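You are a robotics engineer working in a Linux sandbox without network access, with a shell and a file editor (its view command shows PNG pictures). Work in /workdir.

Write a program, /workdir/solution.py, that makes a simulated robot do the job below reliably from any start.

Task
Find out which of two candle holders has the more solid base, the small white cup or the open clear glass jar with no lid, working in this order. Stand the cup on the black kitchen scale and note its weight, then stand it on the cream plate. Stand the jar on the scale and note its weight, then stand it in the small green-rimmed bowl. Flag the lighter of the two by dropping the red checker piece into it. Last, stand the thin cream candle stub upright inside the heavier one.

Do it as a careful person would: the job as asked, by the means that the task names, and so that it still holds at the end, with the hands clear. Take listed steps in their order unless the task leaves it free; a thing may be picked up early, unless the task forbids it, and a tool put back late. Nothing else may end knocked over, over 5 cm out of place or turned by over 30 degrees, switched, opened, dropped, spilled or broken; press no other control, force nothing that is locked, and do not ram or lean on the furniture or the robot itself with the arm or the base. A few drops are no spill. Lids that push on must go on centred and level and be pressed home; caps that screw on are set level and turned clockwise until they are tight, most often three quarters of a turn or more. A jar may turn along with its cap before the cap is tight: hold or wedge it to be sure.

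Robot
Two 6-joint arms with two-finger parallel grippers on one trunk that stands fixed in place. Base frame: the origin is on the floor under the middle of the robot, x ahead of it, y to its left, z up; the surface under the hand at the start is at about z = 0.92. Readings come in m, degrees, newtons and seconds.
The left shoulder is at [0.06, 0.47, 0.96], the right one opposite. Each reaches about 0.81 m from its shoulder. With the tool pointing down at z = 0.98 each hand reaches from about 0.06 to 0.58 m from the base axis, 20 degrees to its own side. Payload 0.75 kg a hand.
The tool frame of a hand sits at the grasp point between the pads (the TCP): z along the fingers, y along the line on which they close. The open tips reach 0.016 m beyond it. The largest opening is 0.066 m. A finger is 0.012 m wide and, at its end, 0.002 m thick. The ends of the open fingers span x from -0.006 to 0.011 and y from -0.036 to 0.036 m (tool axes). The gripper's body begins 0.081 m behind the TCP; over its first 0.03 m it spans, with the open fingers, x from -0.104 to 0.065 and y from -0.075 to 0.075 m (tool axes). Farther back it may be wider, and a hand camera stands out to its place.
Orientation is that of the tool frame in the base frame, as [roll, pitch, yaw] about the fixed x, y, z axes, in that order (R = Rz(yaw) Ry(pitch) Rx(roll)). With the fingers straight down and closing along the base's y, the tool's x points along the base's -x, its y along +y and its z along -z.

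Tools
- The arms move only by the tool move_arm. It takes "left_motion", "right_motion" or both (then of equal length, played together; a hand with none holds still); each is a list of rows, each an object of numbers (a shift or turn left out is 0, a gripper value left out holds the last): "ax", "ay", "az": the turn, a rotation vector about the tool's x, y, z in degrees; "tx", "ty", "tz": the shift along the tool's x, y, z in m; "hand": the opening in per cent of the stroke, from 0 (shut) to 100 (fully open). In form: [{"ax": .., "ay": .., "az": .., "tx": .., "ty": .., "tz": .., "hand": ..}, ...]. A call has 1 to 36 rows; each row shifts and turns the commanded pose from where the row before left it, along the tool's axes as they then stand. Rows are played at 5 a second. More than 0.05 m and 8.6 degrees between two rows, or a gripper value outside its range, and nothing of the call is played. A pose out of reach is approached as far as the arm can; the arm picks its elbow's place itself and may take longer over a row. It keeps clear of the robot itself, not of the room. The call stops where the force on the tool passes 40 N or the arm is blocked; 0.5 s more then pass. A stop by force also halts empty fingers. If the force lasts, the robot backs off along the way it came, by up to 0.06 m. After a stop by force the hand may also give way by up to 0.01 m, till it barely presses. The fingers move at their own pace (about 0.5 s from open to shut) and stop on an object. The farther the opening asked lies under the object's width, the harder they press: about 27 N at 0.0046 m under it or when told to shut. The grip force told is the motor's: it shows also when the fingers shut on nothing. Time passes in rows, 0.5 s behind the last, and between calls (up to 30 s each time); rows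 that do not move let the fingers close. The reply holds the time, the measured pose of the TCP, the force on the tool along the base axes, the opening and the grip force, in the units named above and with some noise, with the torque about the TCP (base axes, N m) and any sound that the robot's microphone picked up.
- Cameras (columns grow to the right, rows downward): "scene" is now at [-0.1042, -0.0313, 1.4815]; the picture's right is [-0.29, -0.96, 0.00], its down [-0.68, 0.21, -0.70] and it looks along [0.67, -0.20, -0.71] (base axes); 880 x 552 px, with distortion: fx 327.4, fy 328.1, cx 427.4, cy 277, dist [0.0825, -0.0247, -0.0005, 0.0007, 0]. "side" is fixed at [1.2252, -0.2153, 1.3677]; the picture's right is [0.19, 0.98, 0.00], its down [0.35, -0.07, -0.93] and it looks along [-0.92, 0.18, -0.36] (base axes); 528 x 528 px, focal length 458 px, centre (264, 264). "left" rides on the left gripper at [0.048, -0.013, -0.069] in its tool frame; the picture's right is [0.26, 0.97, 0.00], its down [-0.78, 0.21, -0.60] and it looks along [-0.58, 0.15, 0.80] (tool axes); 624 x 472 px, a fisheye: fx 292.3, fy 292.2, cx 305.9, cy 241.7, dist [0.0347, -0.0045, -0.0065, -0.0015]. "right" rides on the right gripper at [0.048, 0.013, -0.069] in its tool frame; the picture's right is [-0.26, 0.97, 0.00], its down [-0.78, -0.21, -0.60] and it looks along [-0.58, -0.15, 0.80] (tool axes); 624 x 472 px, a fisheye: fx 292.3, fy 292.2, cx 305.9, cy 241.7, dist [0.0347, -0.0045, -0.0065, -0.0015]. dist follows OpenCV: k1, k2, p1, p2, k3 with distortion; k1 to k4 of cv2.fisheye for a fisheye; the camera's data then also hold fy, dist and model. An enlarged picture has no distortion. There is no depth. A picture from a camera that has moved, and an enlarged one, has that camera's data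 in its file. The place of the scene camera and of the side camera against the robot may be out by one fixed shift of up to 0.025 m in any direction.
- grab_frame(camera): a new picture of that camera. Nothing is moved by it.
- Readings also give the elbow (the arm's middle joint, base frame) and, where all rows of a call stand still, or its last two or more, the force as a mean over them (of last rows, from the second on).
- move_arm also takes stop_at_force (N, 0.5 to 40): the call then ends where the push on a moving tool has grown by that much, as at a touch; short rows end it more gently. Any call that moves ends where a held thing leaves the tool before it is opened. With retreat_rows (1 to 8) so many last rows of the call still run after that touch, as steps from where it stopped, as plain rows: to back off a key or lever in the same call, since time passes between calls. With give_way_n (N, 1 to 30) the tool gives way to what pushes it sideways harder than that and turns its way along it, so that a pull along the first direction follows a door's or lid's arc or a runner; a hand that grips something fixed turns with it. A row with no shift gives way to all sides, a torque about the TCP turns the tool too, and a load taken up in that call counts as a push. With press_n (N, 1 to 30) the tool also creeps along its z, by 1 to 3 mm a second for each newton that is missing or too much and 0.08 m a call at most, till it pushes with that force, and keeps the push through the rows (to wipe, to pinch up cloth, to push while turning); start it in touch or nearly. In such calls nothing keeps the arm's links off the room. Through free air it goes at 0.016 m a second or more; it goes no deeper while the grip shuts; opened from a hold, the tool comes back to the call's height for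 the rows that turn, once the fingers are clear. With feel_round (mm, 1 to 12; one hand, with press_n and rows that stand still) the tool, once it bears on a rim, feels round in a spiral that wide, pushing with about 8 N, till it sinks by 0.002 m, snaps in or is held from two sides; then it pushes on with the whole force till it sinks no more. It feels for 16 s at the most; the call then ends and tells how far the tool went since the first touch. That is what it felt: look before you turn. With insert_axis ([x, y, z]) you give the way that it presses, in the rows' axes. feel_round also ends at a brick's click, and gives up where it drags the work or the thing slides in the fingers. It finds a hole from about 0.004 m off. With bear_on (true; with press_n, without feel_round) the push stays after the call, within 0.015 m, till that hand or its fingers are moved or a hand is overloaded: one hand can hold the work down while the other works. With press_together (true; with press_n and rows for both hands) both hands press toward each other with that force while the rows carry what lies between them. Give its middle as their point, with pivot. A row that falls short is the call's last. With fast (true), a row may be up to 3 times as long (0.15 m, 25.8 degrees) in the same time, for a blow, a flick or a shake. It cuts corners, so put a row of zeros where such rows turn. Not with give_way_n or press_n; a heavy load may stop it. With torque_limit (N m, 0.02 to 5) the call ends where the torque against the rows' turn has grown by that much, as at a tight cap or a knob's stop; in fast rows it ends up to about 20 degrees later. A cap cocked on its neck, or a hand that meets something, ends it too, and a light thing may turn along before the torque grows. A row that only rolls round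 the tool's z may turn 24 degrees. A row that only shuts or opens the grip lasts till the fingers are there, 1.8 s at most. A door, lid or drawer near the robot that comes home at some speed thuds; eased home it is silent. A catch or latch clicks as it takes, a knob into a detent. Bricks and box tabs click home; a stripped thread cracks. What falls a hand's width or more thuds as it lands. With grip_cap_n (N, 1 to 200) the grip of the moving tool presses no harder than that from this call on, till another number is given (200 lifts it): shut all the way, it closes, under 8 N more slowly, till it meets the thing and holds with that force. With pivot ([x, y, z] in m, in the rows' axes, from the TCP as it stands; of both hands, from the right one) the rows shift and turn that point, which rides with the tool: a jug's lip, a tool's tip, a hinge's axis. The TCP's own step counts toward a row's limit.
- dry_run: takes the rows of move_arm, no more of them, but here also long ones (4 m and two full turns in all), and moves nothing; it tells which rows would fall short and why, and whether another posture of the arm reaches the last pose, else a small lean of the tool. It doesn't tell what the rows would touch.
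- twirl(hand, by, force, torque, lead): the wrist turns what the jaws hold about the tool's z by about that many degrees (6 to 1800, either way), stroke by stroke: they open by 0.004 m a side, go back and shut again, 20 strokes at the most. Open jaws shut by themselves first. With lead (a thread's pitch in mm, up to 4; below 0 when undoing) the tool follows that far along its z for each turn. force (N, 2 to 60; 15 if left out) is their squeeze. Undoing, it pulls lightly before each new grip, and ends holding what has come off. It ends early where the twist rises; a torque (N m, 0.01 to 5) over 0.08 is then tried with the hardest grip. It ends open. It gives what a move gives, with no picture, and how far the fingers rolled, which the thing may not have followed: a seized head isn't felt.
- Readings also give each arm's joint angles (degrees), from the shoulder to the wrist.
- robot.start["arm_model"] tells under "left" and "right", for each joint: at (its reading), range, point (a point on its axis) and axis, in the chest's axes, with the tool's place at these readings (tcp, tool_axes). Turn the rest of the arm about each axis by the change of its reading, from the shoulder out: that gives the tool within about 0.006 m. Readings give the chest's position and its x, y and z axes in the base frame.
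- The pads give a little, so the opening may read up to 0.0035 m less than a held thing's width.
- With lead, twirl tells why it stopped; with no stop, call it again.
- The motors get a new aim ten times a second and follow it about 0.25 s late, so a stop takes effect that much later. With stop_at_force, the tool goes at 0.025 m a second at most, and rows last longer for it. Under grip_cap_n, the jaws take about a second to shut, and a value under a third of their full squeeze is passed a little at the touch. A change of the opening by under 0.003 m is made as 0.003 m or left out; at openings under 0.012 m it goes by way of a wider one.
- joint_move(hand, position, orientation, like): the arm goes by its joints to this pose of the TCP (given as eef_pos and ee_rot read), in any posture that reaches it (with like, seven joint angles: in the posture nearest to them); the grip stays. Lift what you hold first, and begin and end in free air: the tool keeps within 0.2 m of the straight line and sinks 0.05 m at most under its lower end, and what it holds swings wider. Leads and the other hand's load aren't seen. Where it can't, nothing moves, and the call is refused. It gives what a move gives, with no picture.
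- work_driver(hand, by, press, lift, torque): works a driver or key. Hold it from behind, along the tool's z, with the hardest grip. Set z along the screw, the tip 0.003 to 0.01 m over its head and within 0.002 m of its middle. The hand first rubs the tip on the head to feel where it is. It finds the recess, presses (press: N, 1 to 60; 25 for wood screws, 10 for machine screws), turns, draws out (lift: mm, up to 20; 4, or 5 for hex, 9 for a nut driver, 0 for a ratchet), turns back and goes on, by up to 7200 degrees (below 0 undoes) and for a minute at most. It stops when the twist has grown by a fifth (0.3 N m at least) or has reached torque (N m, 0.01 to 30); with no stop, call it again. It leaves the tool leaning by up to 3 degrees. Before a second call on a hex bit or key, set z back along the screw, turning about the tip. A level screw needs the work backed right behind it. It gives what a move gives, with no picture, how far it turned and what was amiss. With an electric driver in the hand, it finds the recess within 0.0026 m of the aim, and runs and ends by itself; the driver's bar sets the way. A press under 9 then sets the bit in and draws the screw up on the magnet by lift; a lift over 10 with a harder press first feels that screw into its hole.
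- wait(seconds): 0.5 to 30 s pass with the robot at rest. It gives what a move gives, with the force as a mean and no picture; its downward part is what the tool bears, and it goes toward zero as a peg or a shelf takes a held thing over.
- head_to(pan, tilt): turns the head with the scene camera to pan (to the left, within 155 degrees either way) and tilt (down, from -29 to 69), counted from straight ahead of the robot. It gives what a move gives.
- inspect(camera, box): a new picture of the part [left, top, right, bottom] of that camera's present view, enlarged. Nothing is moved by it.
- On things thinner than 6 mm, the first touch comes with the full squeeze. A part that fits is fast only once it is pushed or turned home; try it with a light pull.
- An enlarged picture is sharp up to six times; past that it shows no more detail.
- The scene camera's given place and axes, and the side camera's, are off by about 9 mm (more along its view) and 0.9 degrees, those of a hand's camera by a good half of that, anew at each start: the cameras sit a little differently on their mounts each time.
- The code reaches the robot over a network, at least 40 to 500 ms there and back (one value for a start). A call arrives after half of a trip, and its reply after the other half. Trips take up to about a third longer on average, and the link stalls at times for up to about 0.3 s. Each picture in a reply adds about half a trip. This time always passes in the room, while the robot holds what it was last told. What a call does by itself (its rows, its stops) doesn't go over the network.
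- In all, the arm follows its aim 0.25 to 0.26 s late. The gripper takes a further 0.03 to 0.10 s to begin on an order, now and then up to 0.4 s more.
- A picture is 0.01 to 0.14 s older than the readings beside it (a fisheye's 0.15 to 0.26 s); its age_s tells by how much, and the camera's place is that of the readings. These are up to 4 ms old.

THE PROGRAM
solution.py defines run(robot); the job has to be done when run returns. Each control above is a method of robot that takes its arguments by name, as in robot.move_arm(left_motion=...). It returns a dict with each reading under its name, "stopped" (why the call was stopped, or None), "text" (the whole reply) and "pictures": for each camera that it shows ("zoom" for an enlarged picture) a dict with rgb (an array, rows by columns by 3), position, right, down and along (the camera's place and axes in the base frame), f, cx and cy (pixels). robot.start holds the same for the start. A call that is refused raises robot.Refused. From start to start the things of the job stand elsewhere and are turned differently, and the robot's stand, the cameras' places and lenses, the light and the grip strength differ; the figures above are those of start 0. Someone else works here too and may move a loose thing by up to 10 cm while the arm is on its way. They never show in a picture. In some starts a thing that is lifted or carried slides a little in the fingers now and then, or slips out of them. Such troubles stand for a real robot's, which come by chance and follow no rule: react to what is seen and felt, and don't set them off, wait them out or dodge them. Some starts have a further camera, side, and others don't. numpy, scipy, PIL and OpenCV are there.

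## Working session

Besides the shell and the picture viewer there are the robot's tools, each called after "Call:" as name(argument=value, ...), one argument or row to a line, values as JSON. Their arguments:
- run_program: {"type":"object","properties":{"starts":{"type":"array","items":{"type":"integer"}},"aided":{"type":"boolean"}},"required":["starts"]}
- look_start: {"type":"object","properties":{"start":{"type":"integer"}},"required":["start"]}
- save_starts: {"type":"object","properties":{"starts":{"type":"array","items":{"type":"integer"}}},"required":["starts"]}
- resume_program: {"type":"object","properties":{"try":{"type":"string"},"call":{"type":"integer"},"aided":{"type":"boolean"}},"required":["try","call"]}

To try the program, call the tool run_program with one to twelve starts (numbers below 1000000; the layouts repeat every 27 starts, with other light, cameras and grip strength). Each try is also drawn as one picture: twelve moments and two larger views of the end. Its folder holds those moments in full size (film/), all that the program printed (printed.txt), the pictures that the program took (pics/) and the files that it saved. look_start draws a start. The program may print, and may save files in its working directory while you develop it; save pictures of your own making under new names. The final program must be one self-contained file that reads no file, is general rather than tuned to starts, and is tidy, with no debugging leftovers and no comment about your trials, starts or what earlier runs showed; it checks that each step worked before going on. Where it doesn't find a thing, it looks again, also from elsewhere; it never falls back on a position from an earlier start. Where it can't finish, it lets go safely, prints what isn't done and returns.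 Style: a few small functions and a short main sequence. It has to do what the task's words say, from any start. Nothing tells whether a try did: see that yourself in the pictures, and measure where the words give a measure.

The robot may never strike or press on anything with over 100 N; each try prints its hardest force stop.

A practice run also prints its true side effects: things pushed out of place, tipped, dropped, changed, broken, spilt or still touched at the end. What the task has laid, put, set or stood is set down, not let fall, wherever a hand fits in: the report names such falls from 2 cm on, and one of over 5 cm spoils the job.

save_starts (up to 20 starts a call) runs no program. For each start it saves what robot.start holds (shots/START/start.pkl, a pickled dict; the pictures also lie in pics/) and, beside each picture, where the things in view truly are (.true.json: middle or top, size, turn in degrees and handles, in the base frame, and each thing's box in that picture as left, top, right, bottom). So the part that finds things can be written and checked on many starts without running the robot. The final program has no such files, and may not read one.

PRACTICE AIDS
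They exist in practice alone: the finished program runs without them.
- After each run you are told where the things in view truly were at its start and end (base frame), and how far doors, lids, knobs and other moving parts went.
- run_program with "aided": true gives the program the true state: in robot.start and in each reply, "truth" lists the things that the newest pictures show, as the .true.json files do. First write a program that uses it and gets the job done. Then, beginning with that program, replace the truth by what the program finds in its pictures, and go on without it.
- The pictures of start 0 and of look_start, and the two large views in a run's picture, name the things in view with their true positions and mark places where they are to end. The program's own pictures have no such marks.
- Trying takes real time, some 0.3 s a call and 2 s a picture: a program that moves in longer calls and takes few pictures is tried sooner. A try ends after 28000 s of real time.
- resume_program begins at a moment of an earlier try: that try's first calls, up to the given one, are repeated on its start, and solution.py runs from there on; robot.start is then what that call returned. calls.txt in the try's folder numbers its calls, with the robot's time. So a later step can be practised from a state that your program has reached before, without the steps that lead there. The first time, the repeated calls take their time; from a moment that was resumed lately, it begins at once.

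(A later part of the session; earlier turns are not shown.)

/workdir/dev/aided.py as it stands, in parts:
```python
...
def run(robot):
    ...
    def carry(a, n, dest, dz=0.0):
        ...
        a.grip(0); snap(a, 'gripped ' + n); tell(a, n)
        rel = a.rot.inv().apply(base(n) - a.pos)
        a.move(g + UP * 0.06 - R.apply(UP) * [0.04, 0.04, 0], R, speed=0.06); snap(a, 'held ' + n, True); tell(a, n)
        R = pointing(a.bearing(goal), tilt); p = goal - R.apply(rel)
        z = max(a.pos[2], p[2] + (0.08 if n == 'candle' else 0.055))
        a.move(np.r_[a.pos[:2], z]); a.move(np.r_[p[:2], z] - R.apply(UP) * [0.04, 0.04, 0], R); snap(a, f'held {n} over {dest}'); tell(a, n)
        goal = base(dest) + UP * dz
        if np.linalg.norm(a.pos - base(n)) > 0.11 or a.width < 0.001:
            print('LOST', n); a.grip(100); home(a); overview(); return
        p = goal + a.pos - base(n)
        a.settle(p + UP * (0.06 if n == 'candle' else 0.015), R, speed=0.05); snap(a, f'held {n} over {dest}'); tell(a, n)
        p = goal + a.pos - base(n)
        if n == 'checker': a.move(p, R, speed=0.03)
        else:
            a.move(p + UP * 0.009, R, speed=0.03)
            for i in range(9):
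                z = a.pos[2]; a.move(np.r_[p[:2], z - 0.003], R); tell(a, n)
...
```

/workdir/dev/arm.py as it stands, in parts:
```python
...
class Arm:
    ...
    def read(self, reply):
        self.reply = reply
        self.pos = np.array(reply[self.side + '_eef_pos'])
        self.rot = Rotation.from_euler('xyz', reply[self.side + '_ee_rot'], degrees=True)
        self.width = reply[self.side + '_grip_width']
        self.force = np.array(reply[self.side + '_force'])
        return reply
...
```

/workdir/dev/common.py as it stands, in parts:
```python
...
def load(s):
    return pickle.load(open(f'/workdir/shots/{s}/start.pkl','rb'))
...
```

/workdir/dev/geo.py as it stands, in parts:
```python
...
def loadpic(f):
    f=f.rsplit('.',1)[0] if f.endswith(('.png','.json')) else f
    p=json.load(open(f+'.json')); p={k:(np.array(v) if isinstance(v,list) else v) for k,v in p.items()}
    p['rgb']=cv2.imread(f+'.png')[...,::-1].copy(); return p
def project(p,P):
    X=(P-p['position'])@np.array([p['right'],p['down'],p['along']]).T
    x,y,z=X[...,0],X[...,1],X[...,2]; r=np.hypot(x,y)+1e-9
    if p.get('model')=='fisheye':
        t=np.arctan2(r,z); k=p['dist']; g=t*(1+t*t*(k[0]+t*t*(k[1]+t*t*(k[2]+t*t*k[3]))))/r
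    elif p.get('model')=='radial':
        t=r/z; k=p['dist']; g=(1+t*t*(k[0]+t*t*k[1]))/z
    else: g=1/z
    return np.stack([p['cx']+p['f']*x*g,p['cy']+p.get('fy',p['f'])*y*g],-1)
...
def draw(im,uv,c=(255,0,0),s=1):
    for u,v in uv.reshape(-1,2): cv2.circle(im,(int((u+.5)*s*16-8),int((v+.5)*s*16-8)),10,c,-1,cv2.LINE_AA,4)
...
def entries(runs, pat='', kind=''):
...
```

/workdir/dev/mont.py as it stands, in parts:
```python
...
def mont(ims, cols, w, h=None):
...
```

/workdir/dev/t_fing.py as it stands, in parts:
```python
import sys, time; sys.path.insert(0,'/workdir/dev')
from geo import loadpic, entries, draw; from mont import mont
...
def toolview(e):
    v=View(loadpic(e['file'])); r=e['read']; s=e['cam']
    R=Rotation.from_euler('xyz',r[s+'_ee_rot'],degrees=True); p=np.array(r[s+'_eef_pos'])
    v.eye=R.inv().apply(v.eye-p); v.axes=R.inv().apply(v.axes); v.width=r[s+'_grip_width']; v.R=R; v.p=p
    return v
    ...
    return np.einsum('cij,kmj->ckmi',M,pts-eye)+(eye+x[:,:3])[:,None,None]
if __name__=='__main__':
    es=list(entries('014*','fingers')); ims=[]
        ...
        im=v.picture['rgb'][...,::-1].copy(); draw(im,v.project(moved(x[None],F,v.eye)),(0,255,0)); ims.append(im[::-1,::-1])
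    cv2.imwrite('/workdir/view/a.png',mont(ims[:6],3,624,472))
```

```bash
cd /workdir
cat > dev/vision.py <<'E'
import cv2
import numpy as np
from scipy.spatial.transform import Rotation
UP = np.array([0.0, 0.0, 1.0])
RNG = np.random.default_rng(0)
PALE, RED, GREEN, DARK = (-0.4, 0, 1), (0.6, -1, 0), (-1, 1, 0), (-0.4, 0, 0)

def ring(r, h, sign, swell=0):
    return [('near', r, h, r, h, swell, sign), ('far', r, h, r, h, swell, sign)]
def bead(r, h, t):
    return ring(r, h, 1, t) + ring(r, h, -1, -t)
def drum(r0, h0, r1, h1):
    return [('near', r0, h0, r0, h0, 0, 1), ('right', r0, h0, r1, h1, 0, 1), ('far', r1, h1, r1, h1, 0, 1), ('left', r1, h1, r0, h0, 0, 1)]
MODELS = dict(
    cup=(PALE, 0.058, drum(0.0297, 0, 0.0312, 0.058) + ring(0.0272, 0.058, -1)),
    jar=(PALE, 0.089, bead(0.028, 0.0875, 0.0014) + bead(0.028, 0.0823, 0.0014) + bead(0.028, 0.0775, 0.0014) + bead(0.0285, 0.002, 0.0014)),
    plate=(PALE, 0.024, ring(0.1, 0.022, 1)),
    bowl=(GREEN, 0.045, bead(0.059, 0.044, 0.002)),
    checker=(RED, 0.009, drum(0.015, 0, 0.015, 0.009)[::2]),
    candle=(PALE, 0.063, drum(0.0093, 0, 0.0093, 0.063)),
    scale=(DARK, 0.018, None))
SWEEPS = dict(near=(-1, 1, 0), far=(1, -1, 1), right=(1, 1, 0), left=(-1, -1, 0))

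def outline(name, tops, turns, eye, steps):
    share = np.linspace(0, 1, steps + 1)
    _, height, curves = MODELS[name]
    if curves is None:
        corners = np.array([[1, 1, 0], [-1, 1, 0], [-1, -1, 0], [1, -1, 0]]) * [0.11, 0.085, 0]
        local = (corners[:, None] + (0.1 + 0.8 * share)[:, None] * (np.roll(corners, -1, 0) - corners)[:, None])[None]
        swell, sign = np.zeros((4, 1)), np.ones((4, 1))
    else:
        first, last, lap, r0, h0, r1, h1, swell, sign = np.array([SWEEPS[c[0]] + c[1:] for c in curves]).T[..., None]
        x, y, _ = ((eye - tops)[:, None] @ turns).T[:, 0, :, None, None]
        radius = r0 + share * (r1 - r0)
        graze = np.arccos(np.minimum(radius / np.hypot(x, y), 0.9))
        angle = np.float32(np.arctan2(y, x) + graze * (first + share * (last - first)) + 2 * np.pi * lap * share)
        local = np.stack(np.broadcast_arrays(radius * np.cos(angle), radius * np.sin(angle), h0 + share * (h1 - h0) - height), -1)
    return local @ turns.transpose(0, 2, 1)[:, None] + tops[:, None, None], swell, sign

class View:
    def __init__(self, picture):
        self.picture = picture
        self.eye = np.array(picture['position'])
        self.axes = np.array([picture[key] for key in ('right', 'down', 'along')])
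        self.colour = np.float32(picture['rgb'] / np.percentile(picture['rgb'], 90))

    def project(self, points):
        lens = self.picture
        x, y, z = np.tensordot(np.float32(self.axes), np.float32(points - self.eye), (1, -1))
        off = np.hypot(x, y) + 1e-9
        fisheye = lens.get('model') == 'fisheye'
        slope = np.arctan2(off, z) if fisheye else off / np.maximum(z, 1e-3)
        terms = [1, *lens.get('dist', [])[:4 if fisheye else 2]]
        gain = slope * np.polyval(np.float32(terms[::-1]), slope ** 2) / off
        return np.stack([lens['cx'] + lens['f'] * gain * x, lens['cy'] + lens.get('fy', lens['f']) * gain * y], -1)

    def edges(self, tint, blur=1.2, floor=0.01):
        shade = cv2.GaussianBlur(self.colour @ np.float32(tint), None, blur)
        slope = np.dstack(np.gradient(shade)[::-1])
        return slope / (cv2.dilate(np.linalg.norm(slope, axis=2), np.ones((7, 7))) + floor)[..., None]

    def match(self, edges, curves, swell=0, sign=1):
        pixels = self.project(curves)
        along = np.diff(pixels, axis=-2)
        inward = along[..., ::-1] * np.float32([1, -1]) / (np.hypot(along[..., :1], along[..., 1:]) + 1e-6)
        offset = swell * self.picture['f'] / np.linalg.norm(curves[:, :, :1] - self.eye, axis=-1)
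        spots = np.float32(pixels[..., 1:, :] - along / 2 - inward * offset[..., None])
        slope = cv2.remap(edges, spots.reshape(len(spots), -1, 2), None, cv2.INTER_LINEAR).reshape(spots.shape)
        return ((slope * inward).sum(-1) * sign).mean((1, 2))

    def find(self, name, top, spread, tries=6000, turn=Rotation.identity(), blur=1.2, floor=0.01):
        edges = self.edges(MODELS[name][0], blur, floor)
        def score(x):
            return self.match(edges, *outline(name, top + x[:, :3], (Rotation.from_rotvec(x[:, 3:]) * turn).as_matrix(), self.eye, 12))
        x, mark = search(score, np.array(spread), tries)
        return top + x[:3], Rotation.from_rotvec(x[3:]) * turn, mark

def search(score, spread, tries=6000, rounds=80, size=120):
    pool = RNG.uniform(-1, 1, (tries, len(spread))) * spread
    marks = np.concatenate([score(part) for part in np.array_split(pool, tries // 500)])
    keep = np.argsort(-marks)[:size]
    pool, marks = pool[keep], marks[keep]
    for _ in range(rounds):
        leaders = pool[RNG.choice(np.argsort(-marks)[:20], size)]
        trial = pool + RNG.uniform(0.1, 0.9, (size, 1)) * (leaders - pool + RNG.permutation(pool) - RNG.permutation(pool))
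        trial = np.clip(trial, -spread, spread)
        fresh = score(trial)
        better = fresh > marks
        pool[better], marks[better] = trial[better], fresh[better]
    return pool[marks.argmax()], marks.max()
E
cat > dev/tr.py <<'E'
import numpy as np
NAMES = dict(cup='espresso cup', jar='mason jar', plate='side plate', bowl='pudding basin', checker='checker', candle='candle stub')
HT=dict(cup=.058,jar=.089,plate=.024,bowl=.045,checker=.009,candle=.063)
def top(T,n):
    if n == 'scale': return np.array(T['kitchen scale pan']['top'])-[0.018,0,0]
    t = T[NAMES[n]]; p = np.array(t['centre']); p[2] += HT[n] - t['size'][2] / 2
    if n == 'cup':
        y = np.radians(t['yaw']); p -= 0.0195 * np.array([np.cos(y), np.sin(y), 0])
    return p
E
cat > dev/t_scene.py <<'E'
import sys, time; sys.path.insert(0,'/workdir/dev')
from geo import loadpic, entries, draw; from mont import mont
from vision import *; import tr
np.set_printoptions(suppress=True)
seen=set(); ims=[]
for e in entries('013*,014*','overview'):
    if e['run'] in seen: continue
    seen.add(e['run']); v=View(loadpic(e['file'])); im=v.picture['rgb'][...,::-1].copy(); t=time.time(); print(e['run'][9:],end=' ')
    for n in MODELS:
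        p,R,m=v.find(n,np.array([0.48,-0.08,0.92+MODELS[n][1]]),[.28,.48,0,0,0,0.2*(n=='scale')],60000)
        draw(im,v.project(outline(n,p[None],R.as_matrix()[None],v.eye,12)[0]),(0,255,0))
        print(n[:3],'%3d %3d'%tuple((p-tr.top(e['truth'],n))[:2]*1000),'%.2f'%m,end=' | ')
    print(round(time.time()-t)); ims.append(im)
cv2.imwrite('/workdir/view/a.png',mont(ims[:4],2,880,548))
E
python3 dev/t_scene.py
```

```text
3 cup  -1   9 0.51 | jar   1  11 0.32 | pla  -3   5 0.82 | bow   0   9 0.45 | che   3  11 0.60 | can   0   5 0.77 | sca  -2   9 0.66 | 4
0 cup   6 -12 0.59 | jar   6 -14 0.28 | pla   0 -10 0.77 | bow   2 -16 0.31 | che   0 -15 0.70 | can   2  -8 0.82 | sca   3 -11 0.61 | 4
1 cup -35  -1 0.47 | jar -33   0 0.21 | pla -32 -17 0.48 | bow -30   4 0.40 | che -22   0 0.54 | can -27 -15 0.73 | sca -32  -2 0.64 | 4
10 cup -38   2 0.51 | jar -37   5 0.26 | pla -38  -3 0.56 | bow -32   8 0.49 | che -25   1 0.56 | can -34  -4 0.80 | sca 256 343 0.52 | 4
11 cup  20  -7 0.52 | jar  20  -7 0.36 | pla  15  -6 0.80 | bow  18  -8 0.40 | che  17  -8 0.57 | can  17  -6 0.74 | sca  20  -7 0.52 | 4
15 cup   8  10 0.58 | jar  10  11 0.30 | pla   4   5 0.79 | bow   8  12 0.50 | che  10  12 0.62 | can   7   6 0.73 | sca   5  10 0.64 | 4
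18 cup  10  -8 0.54 | jar  10  -8 0.35 | pla   5 -10 0.80 | bow   9  -6 0.28 | che   8  -6 0.63 | can   8  -8 0.73 | sca   4  -8 0.56 | 4
2 cup  17  -6 0.55 | jar  16  -7 0.38 | pla   9  -6 0.72 | bow  14  -8 0.32 | che  13  -6 0.53 | can  11  -5 0.77 | sca  14  -6 0.61 | 4
6 cup  -6  14 0.57 | jar -12  16 0.29 | pla  -5  13 0.78 | bow -13  19 0.56 | che  -9  18 0.62 | can  -3  15 0.77 | sca -10  16 0.61 | 4
7 cup -29 -20 0.55 | jar -28 -17 0.39 | pla -23 -21 0.62 | bow -28 -13 0.56 | che 368  12 0.53 | can -19 -15 0.74 | sca -26 -14 0.64 | 4
8 cup   7 -12 0.54 | jar  10 -16 0.32 | pla  -2 -10 0.59 | bow   2 -18 0.17 | che   1 -17 0.67 | can  -1  -9 0.81 | sca   3 -13 0.63 | 4
```

```bash
cd /workdir; cat >> dev/vision.py <<'E'

FINGER = np.array([[-0.0149, 0.0035, -0.0185], [-0.0022, 0, 0.0165], [0.0074, 0, 0.0165], [0.0074, 0.0024, 0.0165], [0.0145, 0.0172, -0.0185]])
def finger_edges(width):
    edges = (FINGER + [0, width / 2, 0])[[[1, 0], [2, 1], [4, 3]]]
    edges = np.concatenate([edges, edges[:, ::-1] * [1, -1, 1]])
    return np.linspace(edges[:, 0], edges[:, 1], 16, axis=1)
def calibrate(view, pos, rot, width):
    edges, fingers = view.edges(DARK, 2.0), finger_edges(width)
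    return search(lambda x: view.match(edges, (fingers - x[:, None, None]) @ rot.as_matrix().T + pos), np.full(3, 0.02), 20000)
E
cat > dev/hand.py <<'E'
import sys, time, os, pickle; sys.path.insert(0,'/workdir/dev')
from geo import loadpic, entries, draw; from mont import mont
from vision import *; import tr
np.set_printoptions(suppress=True)
def pose(e):
    r=e['read']; s=e['cam']; return np.array(r[s+'_eef_pos']),Rotation.from_euler('xyz',r[s+'_ee_rot'],degrees=True),r[s+'_grip_width']
CAL=pickle.load(open('/workdir/dev/cal.pkl','rb')) if os.path.exists('/workdir/dev/cal.pkl') else {}
def view(e):
    k=e['run'],e['cam']
    if k not in CAL:
        f=next(entries(e['run'],'fingers','^'+e['cam'])); CAL[k],m=calibrate(View(loadpic(f['file'])),*pose(f)); print(k,np.round(CAL[k]*1000,1),round(m,2)); pickle.dump(CAL,open('/workdir/dev/cal.pkl','wb'))
    v=View(loadpic(e['file'])); v.eye=v.eye+pose(e)[1].apply(CAL[k]); return v
def crop(v,n,p,R,txt,c=None,half=None):
    uv=v.project(outline(n,p[None],R.as_matrix()[None],v.eye,12)[0]).reshape(-1,2)
    c=(uv.max(0)+uv.min(0))/2 if c is None else c; half=half or np.ptp(uv,axis=0).max()*0.7; s=150/half
    M=np.array([[-s,0,150+s*c[0]],[0,-s,150+s*c[1]]]); im=cv2.warpAffine(v.picture['rgb'][...,::-1],M,(300,300),flags=cv2.INTER_CUBIC)
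    draw(im,uv@M[:,:2].T+M[:,2],(255,0,0)); cv2.putText(im,txt,(3,15),0,0.5,(255,255,0),1); return im
if __name__=='__main__':
    n=sys.argv[1]; ims=[]
    for e in entries('014*','^(far|pre|near) '+n):
        v=view(e); t=tr.top(e['truth'],n); k=e['tag'].split()[0]; w=0.1 if k=='far' else 0.03
        p,R,m=v.find(n,t,[w,w,.025,.12,.12,0],30000 if k=='far' else 10000)
        if k=='far': print('\n'+e['run'][9:],e['cam'][0],end=' ')
        print('%3d %3d %3d'%tuple(np.round((p-t)*1000)),'(%2d %2d)'%tuple(np.round(R.as_rotvec(degrees=True)[:2])),'%.2f'%m,end=' | ')
        if k==sys.argv[2]: ims.append(crop(v,n,p,R,f"{e['run'][9:]} {m:.2f}"))
    cv2.imwrite('/workdir/view/a.png',mont(ims,5,300,300))
E
time python3 dev/hand.py cup near
```

```text
('014_start0', 'right') [4.2 0.7 5. ] 0.68

0 r  -1  -1   3 ( 1 -3) 0.71 |   0   0   2 ( 0 -2) 0.72 |   0   1   2 ( 0 -2) 0.65 | ('014_start0', 'left') [ 0.2  3.6 -5.8] 0.71

0 l  -4  -5   5 (-3 -1) 0.59 |  -3  -3   3 (-3 -1) 0.68 |  -2  -2   3 (-3 -1) 0.57 | ('014_start1', 'right') [-3.1  1.5  2. ] 0.75

1 r   3  -2   5 (-3 -3) 0.56 |   0   6   3 (-3 -4) 0.65 |  -2   8   2 (-3 -4) 0.58 | ('014_start1', 'left') [-3.3 -0.6  7.2] 0.64

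1 l  -7   8  -4 (-1  1) 0.46 |  -3   7  -5 (-1  1) 0.60 |  -1   7  -5 (-1  2) 0.60 | ('014_start10', 'left') [-3.2  2.9 -1.2] 0.71

10 l   0  -1  -1 (-3 -5) 0.62 |   0   0   1 ( 0 -2) 0.70 |   1   0   1 (-1 -2) 0.65 | 
10 l  -2  -1   2 (-3 -1) 0.63 |   0   0   1 (-1 -2) 0.64 |   0   0   1 (-1 -2) 0.64 | ('014_start11', 'right') [-0.3 -4.9 -1. ] 0.74

11 r   4  13  16 ( 6 -4) 0.71 |  -3   5   3 ( 4 -2) 0.72 |  -3   3   1 ( 4 -2) 0.67 | 
11 r  -8  13   6 ( 7  0) 0.48 |  -5   4   2 ( 5 -1) 0.66 |  -4   1   1 ( 5  0) 0.63 | ('014_start15', 'right') [ 3.7 -1.2 -4.4] 0.72

15 r  55 -81  19 (-3  1) 0.17 |  -3   0   1 ( 2  2) 0.49 |  -1   0   1 ( 2  2) 0.45 | ('014_start15', 'left') [-3.8  2.1 -1.4] 0.67

15 l  -1 -10  11 (-5  0) 0.62 |  -3  -7   5 (-4  1) 0.65 |  -2  -6   5 (-4  1) 0.54 | ('014_start18', 'right') [-2.3 -0.6 -5.6] 0.81

18 r   8 -10   3 (-3 -5) 0.62 |   2   0   0 (-4 -5) 0.68 |   1   3   1 (-4 -5) 0.62 | ('014_start18', 'left') [ 4.4 -2.5 -2.3] 0.71

18 l  -3   2   2 (-2 -1) 0.62 |   0   3   2 (-2 -1) 0.66 |   2   2   0 (-1 -1) 0.60 | ('014_start2', 'right') [ 7.3  1.1 -7. ] 0.72

2 r  -2   4   4 ( 3 -1) 0.63 |  -1   2   2 ( 3 -2) 0.65 |   0   2   1 ( 2 -2) 0.59 | ('014_start2', 'left') [ 5.7  0.3 -0.6] 0.75

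2 l -11   7  -3 (-1  2) 0.58 |   0  10  -4 (-2  3) 0.67 |   4  11  -4 (-2  3) 0.61 | ('014_start6', 'left') [ 4.6 -5.9  2.2] 0.79

6 l  -3   2   0 (-1 -2) 0.66 |  -1   4  -1 (-1  0) 0.71 |   2   4   0 (-1  0) 0.64 | 
6 l  -3   0  -1 (-6 -7) 0.62 |  -1   4   2 (-1  0) 0.69 |   1   3   2 (-1 -1) 0.66 | ('014_start7', 'right') [-3.2  3.5 -3.5] 0.77

7 r   3   1   9 (-2 -5) 0.52 |  -3  10   6 (-3 -6) 0.58 |  -6  11   5 (-3 -5) 0.51 | ('014_start7', 'left') [-1.3  1.3  3.2] 0.67

7 l -12   8  -4 (-3  3) 0.61 |  -6  10  -4 (-2  3) 0.62 |  -2  12  -4 (-2  3) 0.61 | ('014_start8', 'left') [-11.3  -0.7   9.2] 0.63

8 l  -9  -6  -1 (-5 -3) 0.54 |  -5   1   0 (-4  1) 0.62 |  -3   3  -1 (-4  1) 0.62 | 
8 l  -9  -3   2 (-5  1) 0.63 |  -6   1   1 (-4  1) 0.60 |  -4   3   0 (-3  1) 0.60 | 
real	0m18.728s
user	0m18.762s
sys	0m0.084s
```

View /workdir/view/a.png

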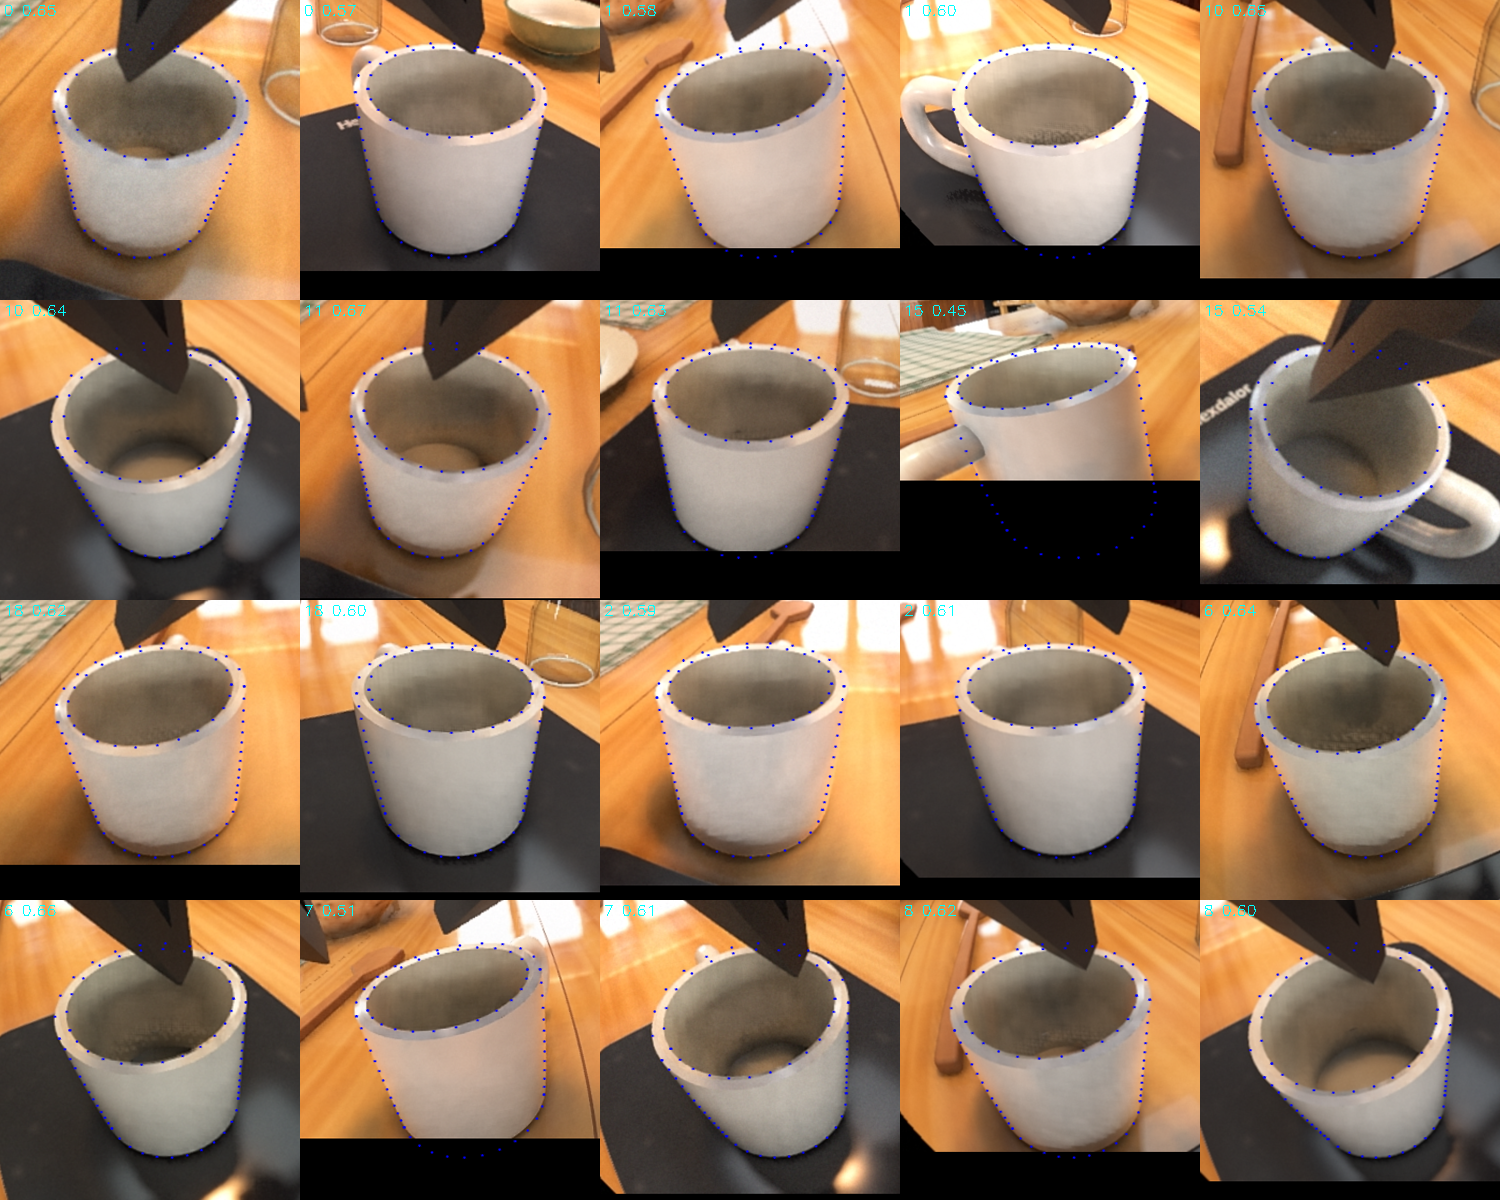

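```bash
cd /workdir; python3 dev/hand.py jar near; cp view/a.png view/b.png; echo; python3 dev/hand.py checker near; cp view/a.png view/c.png; echo; python3 dev/hand.py candle near; python3 -c "
import cv2,numpy as np
cv2.imwrite('view/a.png',cv2.resize(np.vstack([cv2.imread('view/b.png')[:600],cv2.imread('view/c.png'),cv2.imread('view/a.png')]),None,fx=.85,fy=.85,interpolation=cv2.INTER_AREA))"
```

```text
0 r   0  -1   1 (-1  0) 0.35 |   1   0   2 (-1  0) 0.41 |   1   1   2 ( 0  0) 0.50 | 
0 r   1  -1   2 ( 0  0) 0.41 |   0   0   2 ( 0 -1) 0.37 |   1   1   2 (-1  0) 0.37 | 
1 r   5  -4   2 (-3 -2) 0.39 |   3   1   2 (-4 -2) 0.39 |   1   5   2 (-4 -2) 0.41 | 
1 r   7  -2   2 (-2 -3) 0.41 |   3   2   1 (-3 -4) 0.36 |   2   4   3 (-3 -3) 0.30 | ('014_start10', 'right') [-7.1 -3.7  8.6] 0.67

10 r -12 -23 -24 (-5  5) 0.25 |   2 -10  -4 (-3  2) 0.33 |   4  -7  -3 (-3  2) 0.38 | 
10 r -18 -25 -25 (-7  5) 0.13 |   3 -11  -4 (-3  2) 0.32 |   4  -8  -3 (-3  2) 0.36 | 
11 r   5  11  13 ( 4 -2) 0.39 |  -2   6   2 ( 4 -1) 0.37 |  -1   3   2 ( 4  0) 0.33 | 
11 r  -3  14   3 ( 3  0) 0.42 |  -5   7   2 ( 4  0) 0.36 |  -4   3   1 ( 4  1) 0.31 | 
15 r  -4   1   0 ( 1  2) 0.41 |  -3   0   0 ( 1  1) 0.36 |  -1   0   0 ( 1  1) 0.35 | 
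15 r  -2  -4  -2 ( 0  1) 0.42 |  -2  -2  -1 ( 0  1) 0.36 |   1  -1  -1 (-1  2) 0.37 | 
18 r   2 -16  -7 (-5  0) 0.44 |   4  -5   2 (-5 -2) 0.38 |   3   1   6 (-5 -2) 0.35 | 
18 r   1 -13  -5 (-5  0) 0.42 |   3  -4   2 (-5 -2) 0.39 |   3   0   1 (-5 -1) 0.31 | 
2 r   2   5   3 ( 2  0) 0.35 |   0   2   2 ( 2  0) 0.46 |   0   1   2 ( 2  0) 0.53 | 
2 r   0   5   3 ( 1  0) 0.42 |  -1   3   2 ( 1 -1) 0.39 |  -1   2   2 ( 1  0) 0.37 | ('014_start6', 'right') [5.1 0.4 1.4] 0.6

6 r   7   9  22 ( 2 -3) 0.38 |   0   4   7 ( 1 -1) 0.44 |  -1   4   6 ( 1 -1) 0.47 | 
6 r   0   8   7 ( 1  0) 0.38 |  -2   7   5 ( 1  0) 0.37 |  -3   5   7 ( 1 -1) 0.41 | 
7 r   9  -3   6 (-3 -3) 0.40 |   4   2   5 (-4 -4) 0.36 |   2   5   4 (-4 -3) 0.30 | 
7 r  10   4   4 (-1 -4) 0.41 |   4   6   3 (-1 -5) 0.35 |   2   8   3 (-2 -4) 0.30 | ('014_start8', 'right') [ 1.2  1.1 -3. ] 0.62

8 r  -1   5   2 ( 1  0) 0.37 |   0   2   1 ( 1  1) 0.38 |   0   0   1 ( 1  0) 0.48 | 
8 r  -3   5   2 ( 1  1) 0.40 |  -3   2   2 ( 1  0) 0.38 |  -1   1   1 ( 1  1) 0.34 | 

0 r   2  -2  -9 ( 4  6) 0.78 |   3   0  -6 (-5  5) 0.76 |   3   0  -5 ( 0  6) 0.74 | 
1 r  15  -8  -7 (-2  7) 0.72 |   9  -2  -7 ( 5  1) 0.78 |   6   1  -5 (-7  3) 0.78 | 
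10 r   5 -18 -16 (-7  3) 0.80 |   8 -10 -12 (-4  7) 0.78 |   9  -8  -9 (-5  5) 0.76 | 
11 r   2  16  -7 ( 2  7) 0.76 |   0  10  -4 (-6  4) 0.77 |   1   7  -4 ( 1  5) 0.80 | 
15 r  -2  -2  -3 ( 3  1) 0.71 |   1   0  -5 (-5  3) 0.74 |   3   0  -5 ( 0  6) 0.77 | 
18 r  14 -17  -6 ( 3  2) 0.74 |   9  -8  -6 ( 1  2) 0.76 |   7  -3  -5 (-7  3) 0.78 | 
2 r   3   7  -6 (-6  5) 0.68 |   2   5  -4 (-3  7) 0.72 |   2   4  -4 (-3  5) 0.78 | 
6 r   2  12  -4 (-7 -5) 0.77 |   1  11  -2 (-7  1) 0.79 |   0  11  -3 (-6 -3) 0.78 | 
7 r  21  -9  -4 (-7  7) 0.75 |  12  -2  -6 ( 3 -4) 0.81 |   9   2  -4 (-6  2) 0.79 | 
8 r  -4   7  -5 ( 0  7) 0.71 |  -1   5  -5 (-7  4) 0.74 |   0   4  -4 (-5  4) 0.78 | 

0 l   0  -8  -1 (-1 -1) 0.74 | -29  -7 -25 (-6 -7) 0.60 |  12 -13 -22 (-4  4) 0.43 | 
1 l  -3   3 -14 ( 1  2) 0.78 |   6   0 -18 ( 1  5) 0.65 |   6   0 -11 ( 1  5) 0.64 | 
10 l  -2  -3  -4 (-1  0) 0.77 |   6  -6 -19 ( 0  3) 0.59 |  10  -7 -17 ( 2  7) 0.51 | ('014_start11', 'left') [ 0.9  0.2 -3.3] 0.74

11 l   1 -21 -20 (-7 -5) 0.51 | -14  -8 -25 (-7 -7) 0.50 |  10  -7 -16 (-6 -7) 0.46 | 
15 l  -4 -11   2 (-2  1) 0.75 |  -3 -12  -3 (-1  0) 0.62 |   1 -14  -8 (-1  3) 0.54 | 
18 l -42  18 -11 (-6 -7) 0.69 |   3  -2  -5 (-7 -5) 0.59 |  -2   3   2 (-7 -6) 0.60 | 
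2 l -19   4  -3 (-2  5) 0.73 |  -7   1  -4 (-7  1) 0.57 |  -2   2  -6 (-2  7) 0.59 | 
6 l  -4  -2 -10 (-1  2) 0.71 |   4  -3 -15 (-1  5) 0.58 |   6  -3 -11 ( 1  6) 0.57 | 
7 l -20   4  -2 (-1  5) 0.71 |  -5   2   5 (-3  5) 0.56 | -19  27 -16 (-7 -6) 0.60 | 
8 l -11 -11  -3 (-3  3) 0.72 |  -5  -9  -8 (-2  3) 0.61 | -24  21  23 ( 0 -7) 0.58 | 
```

View /workdir/view/a.png

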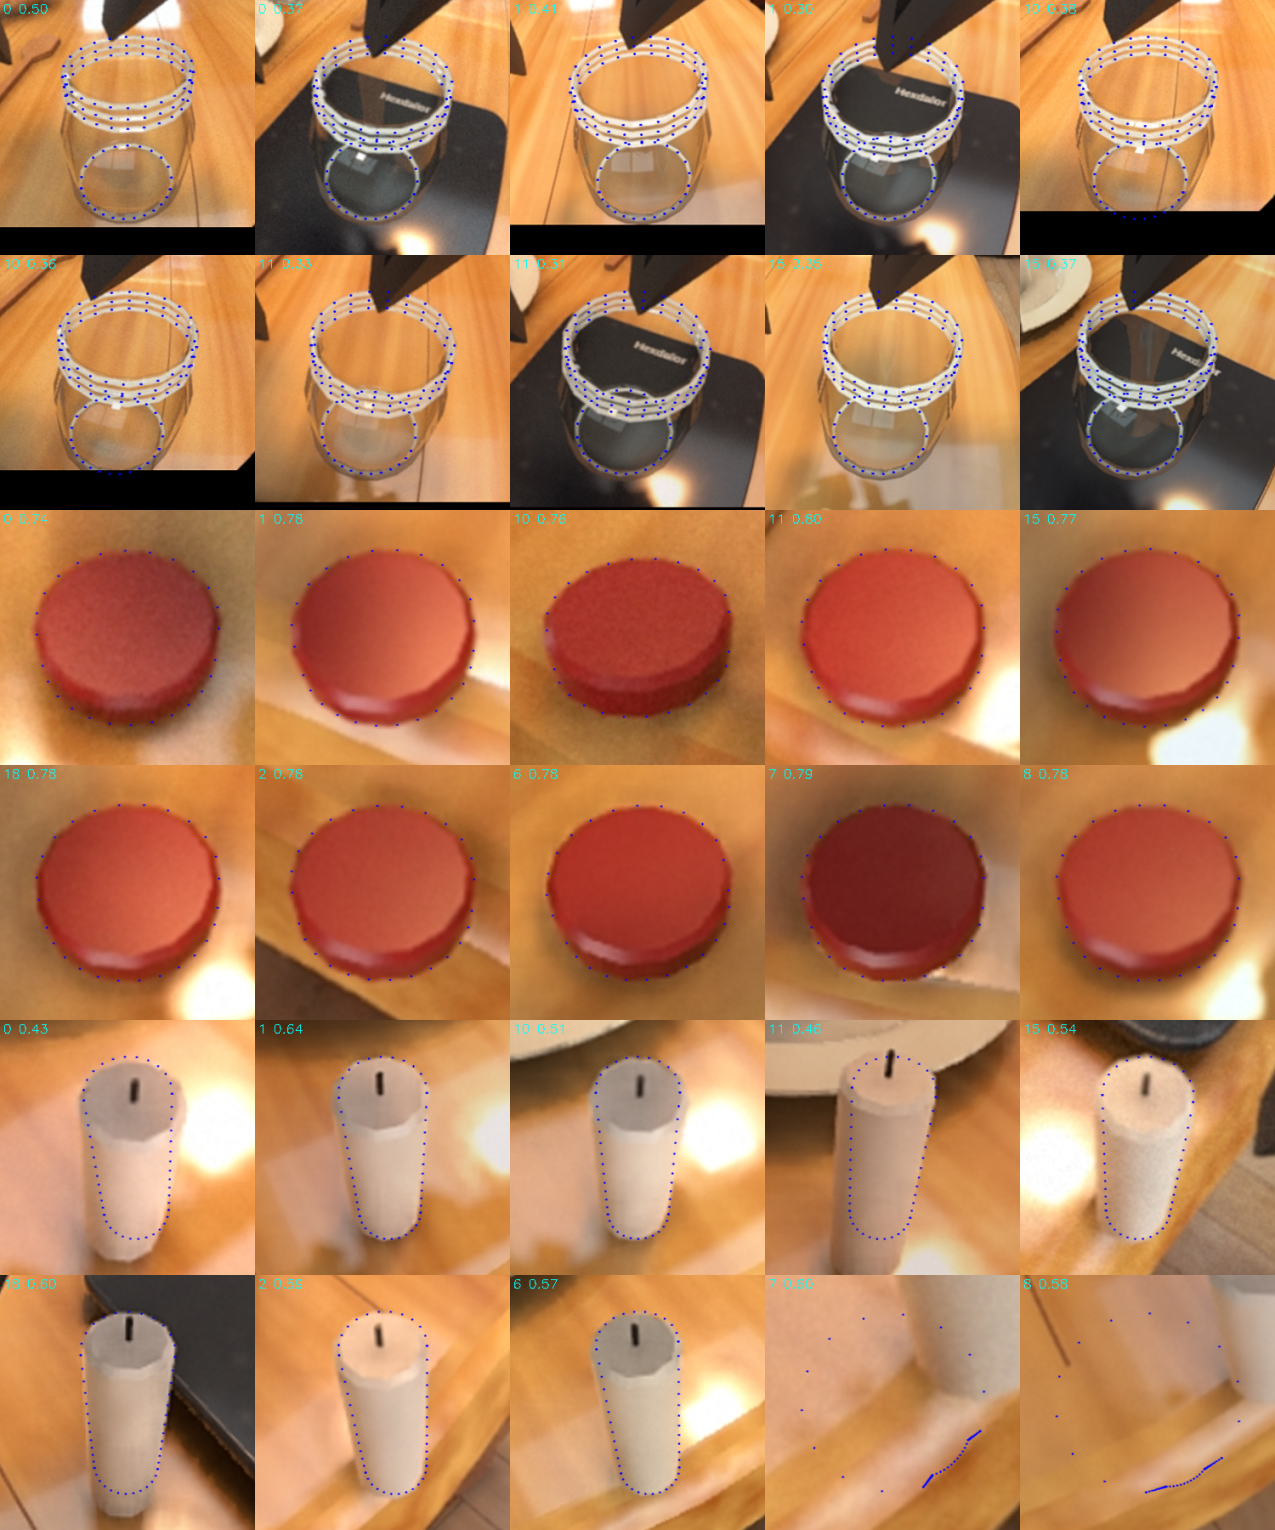

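```bash
cd /workdir; python3 - <<'E'
s=open('dev/vision.py').read()
a=s.index("    def edges("); b=s.index("def search(")
s=s[:a]+'''    def edges(self, tint, blur=1.2, floor=0.01):
        down, right = np.gradient(cv2.GaussianBlur(self.colour, None, blur), axis=(0, 1))
        slope = right + 1j * down
        fields = [(slope @ np.float32(tint), floor), ((slope ** 2).sum(-1), (FL * floor) ** 2)]
        return np.dstack([field / (cv2.dilate(abs(field), np.ones((7, 7))) + least) for field, least in fields])

    def match(self, edges, curves, swell=0, sign=1):
        pixels = self.project(curves)
        pixels = pixels[..., 0] + 1j * pixels[..., 1]
        along = np.diff(pixels)
        inward = -1j * along / (abs(along) + 1e-6)
        offset = swell * self.picture['f'] / np.linalg.norm(curves[:, :, :1] - self.eye, axis=-1)
        spots = np.complex64(pixels[..., 1:] - along / 2 - inward * offset).reshape(len(curves), -1, 1)
        seen = cv2.remap(edges.view(np.float32), spots.view(np.float32), None, cv2.INTER_LINEAR).view(np.complex64).reshape(*along.shape, 2)
        return (sign * seen[..., 0] * inward.conj() + LAM * seen[..., 1] * inward.conj() ** 2).real.mean((1, 2)) / (1 + LAM)

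    def find(self, name, top, spread, tries=6000, turn=Rotation.identity(), blur=1.2, floor=0.01, ban=None):
        edges = self.edges(MODELS[name][0], blur, floor)
        def score(x):
            s = self.match(edges, *outline(name, top + x[:, :3], (Rotation.from_rotvec(x[:, 3:]) * turn).as_matrix(), self.eye, 12))
            if ban is not None:
                d = (ban - self.eye) / np.linalg.norm(ban - self.eye); s = s * (np.linalg.norm(np.cross(top + x[:, :3] - self.eye, d), axis=1) > 0.03)
            return s
        x, mark = search(score, np.array(spread), tries)
        return top + x[:3], Rotation.from_rotvec(x[3:]) * turn, mark
import os
LAM = float(os.environ.get('LAM', 1)); FL = float(os.environ.get('FL', 1.5))

'''+s[b:]
s=s.replace("drum(0.015, 0, 0.015, 0.009)","drum(0.0147, 0.001, 0.0147, 0.0075)")
s=s.replace("drum(0.0093, 0, 0.0093, 0.063)","drum(0.009, 0, 0.009, 0.062) + [('right', 0, 0.063, 0, 0.069, 0.0007 * s, -s) for s in (1, -1)]")
open('dev/vision.py','w').write(s)
s=open('dev/hand.py').read()
s=s.replace("'%.2f'%m,end","'%.2f/%.2f'%(m,v.find(n,t,[.1,.1,.02,.12,.12,0],10000,ban=p)[2]),end")
open('dev/hand.py','w').write(s)
E
python3 dev/hand.py checker near; echo; python3 dev/hand.py candle near
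```

```text
0 r  -3  -1   6 (-1  3) 0.73/0.33 |  -1   0   1 (-2 -2) 0.74/0.32 |   0   0   1 ( 0  3) 0.72/0.27 | 
1 r  12  -9   4 ( 0  6) 0.64/0.29 |   6  -3   0 ( 5 -7) 0.75/0.23 |   4   0   0 (-4 -4) 0.76/0.20 | 
10 r   1 -21  -2 (-5  5) 0.77/0.22 |   5 -13  -6 (-1  4) 0.76/0.32 |   5 -10  -5 (-4  1) 0.75/0.34 | 
11 r  -2  14   8 ( 1  6) 0.70/0.36 |  -2   9   3 (-2 -1) 0.74/0.28 |  -2   6   2 (-1  0) 0.79/0.26 | 
15 r  -4  -3   6 ( 0  5) 0.62/0.44 |  -1  -1   2 (-2  0) 0.67/0.43 |   0  -1   1 (-5 -1) 0.70/0.32 | 
18 r  11 -18   7 ( 7  5) 0.66/0.40 |   7  -8   1 (-5 -1) 0.69/0.35 |   5  -5   0 (-4 -2) 0.74/0.36 | 
2 r   0   5   3 ( 0 -1) 0.55/0.27 |  -1   4   2 (-5 -3) 0.59/0.22 |   0   2   1 ( 0  1) 0.72/0.22 | 
6 r   0   9   8 (-6 -6) 0.74/0.35 |  -1   8   5 ( 0  1) 0.74/0.35 |  -2   8   2 (-1 -4) 0.75/0.33 | 
7 r  17 -10   8 (-6  2) 0.66/0.28 |  10  -3   1 ( 3 -4) 0.77/0.24 |   7   0   1 ( 0  0) 0.74/0.23 | 
8 r  -7   5  10 (-1  6) 0.65/0.49 |  -3   3   2 ( 0  5) 0.67/0.33 |  -2   2   1 ( 0  2) 0.72/0.30 | 

0 l  -3  -4  17 (-2 -2) 0.54/0.39 |   3  -8  -8 (-7 -3) 0.57/0.31 |   3  -7  -6 (-7 -3) 0.50/0.29 | 
1 l  -7   6   9 (-1  0) 0.62/0.42 |   3   2 -10 (-4 -3) 0.60/0.43 |   2   3  -3 (-2 -1) 0.64/0.35 | 
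10 l  -3  -2   4 (-1  0) 0.60/0.32 |   3  -4  -9 (-4 -1) 0.55/0.37 |   0   0   0 (-1  1) 0.56/0.40 | 
11 l -57   6  15 (-7 -7) 0.32/0.26 |   4   1  -6 (-3  2) 0.42/0.38 |  -3   6   4 (-5 -7) 0.51/0.24 | 
15 l  -6  -9  13 (-3  0) 0.58/0.40 |  -5  -6  10 (-3  0) 0.59/0.32 |  -4  -6   5 (-3  0) 0.63/0.30 | 
18 l -45  22   0 (-7 -7) 0.41/0.34 |   2  -1  -1 (-5 -2) 0.58/0.43 |  -1   3   4 (-2  0) 0.63/0.31 | 
2 l -19   5   3 (-5  3) 0.48/0.38 | -12   7  10 (-3  4) 0.51/0.27 |  -6   6   4 (-2  5) 0.61/0.20 | 
6 l  -7   1   3 (-1  1) 0.54/0.35 |   1  -1  -7 (-6 -4) 0.55/0.25 |  -1   2   1 (-1  2) 0.65/0.25 | 
7 l -21   5   3 (-1  5) 0.53/0.40 |  -9   4  -6 (-7  2) 0.49/0.26 |  -5   5  -5 (-7  2) 0.53/0.27 | 
8 l -14  -9  15 (-6  1) 0.44/0.44 |  -5  -8  -4 (-6  2) 0.53/0.31 |  -3  -5  -2 (-7 -1) 0.58/0.31 | 
```

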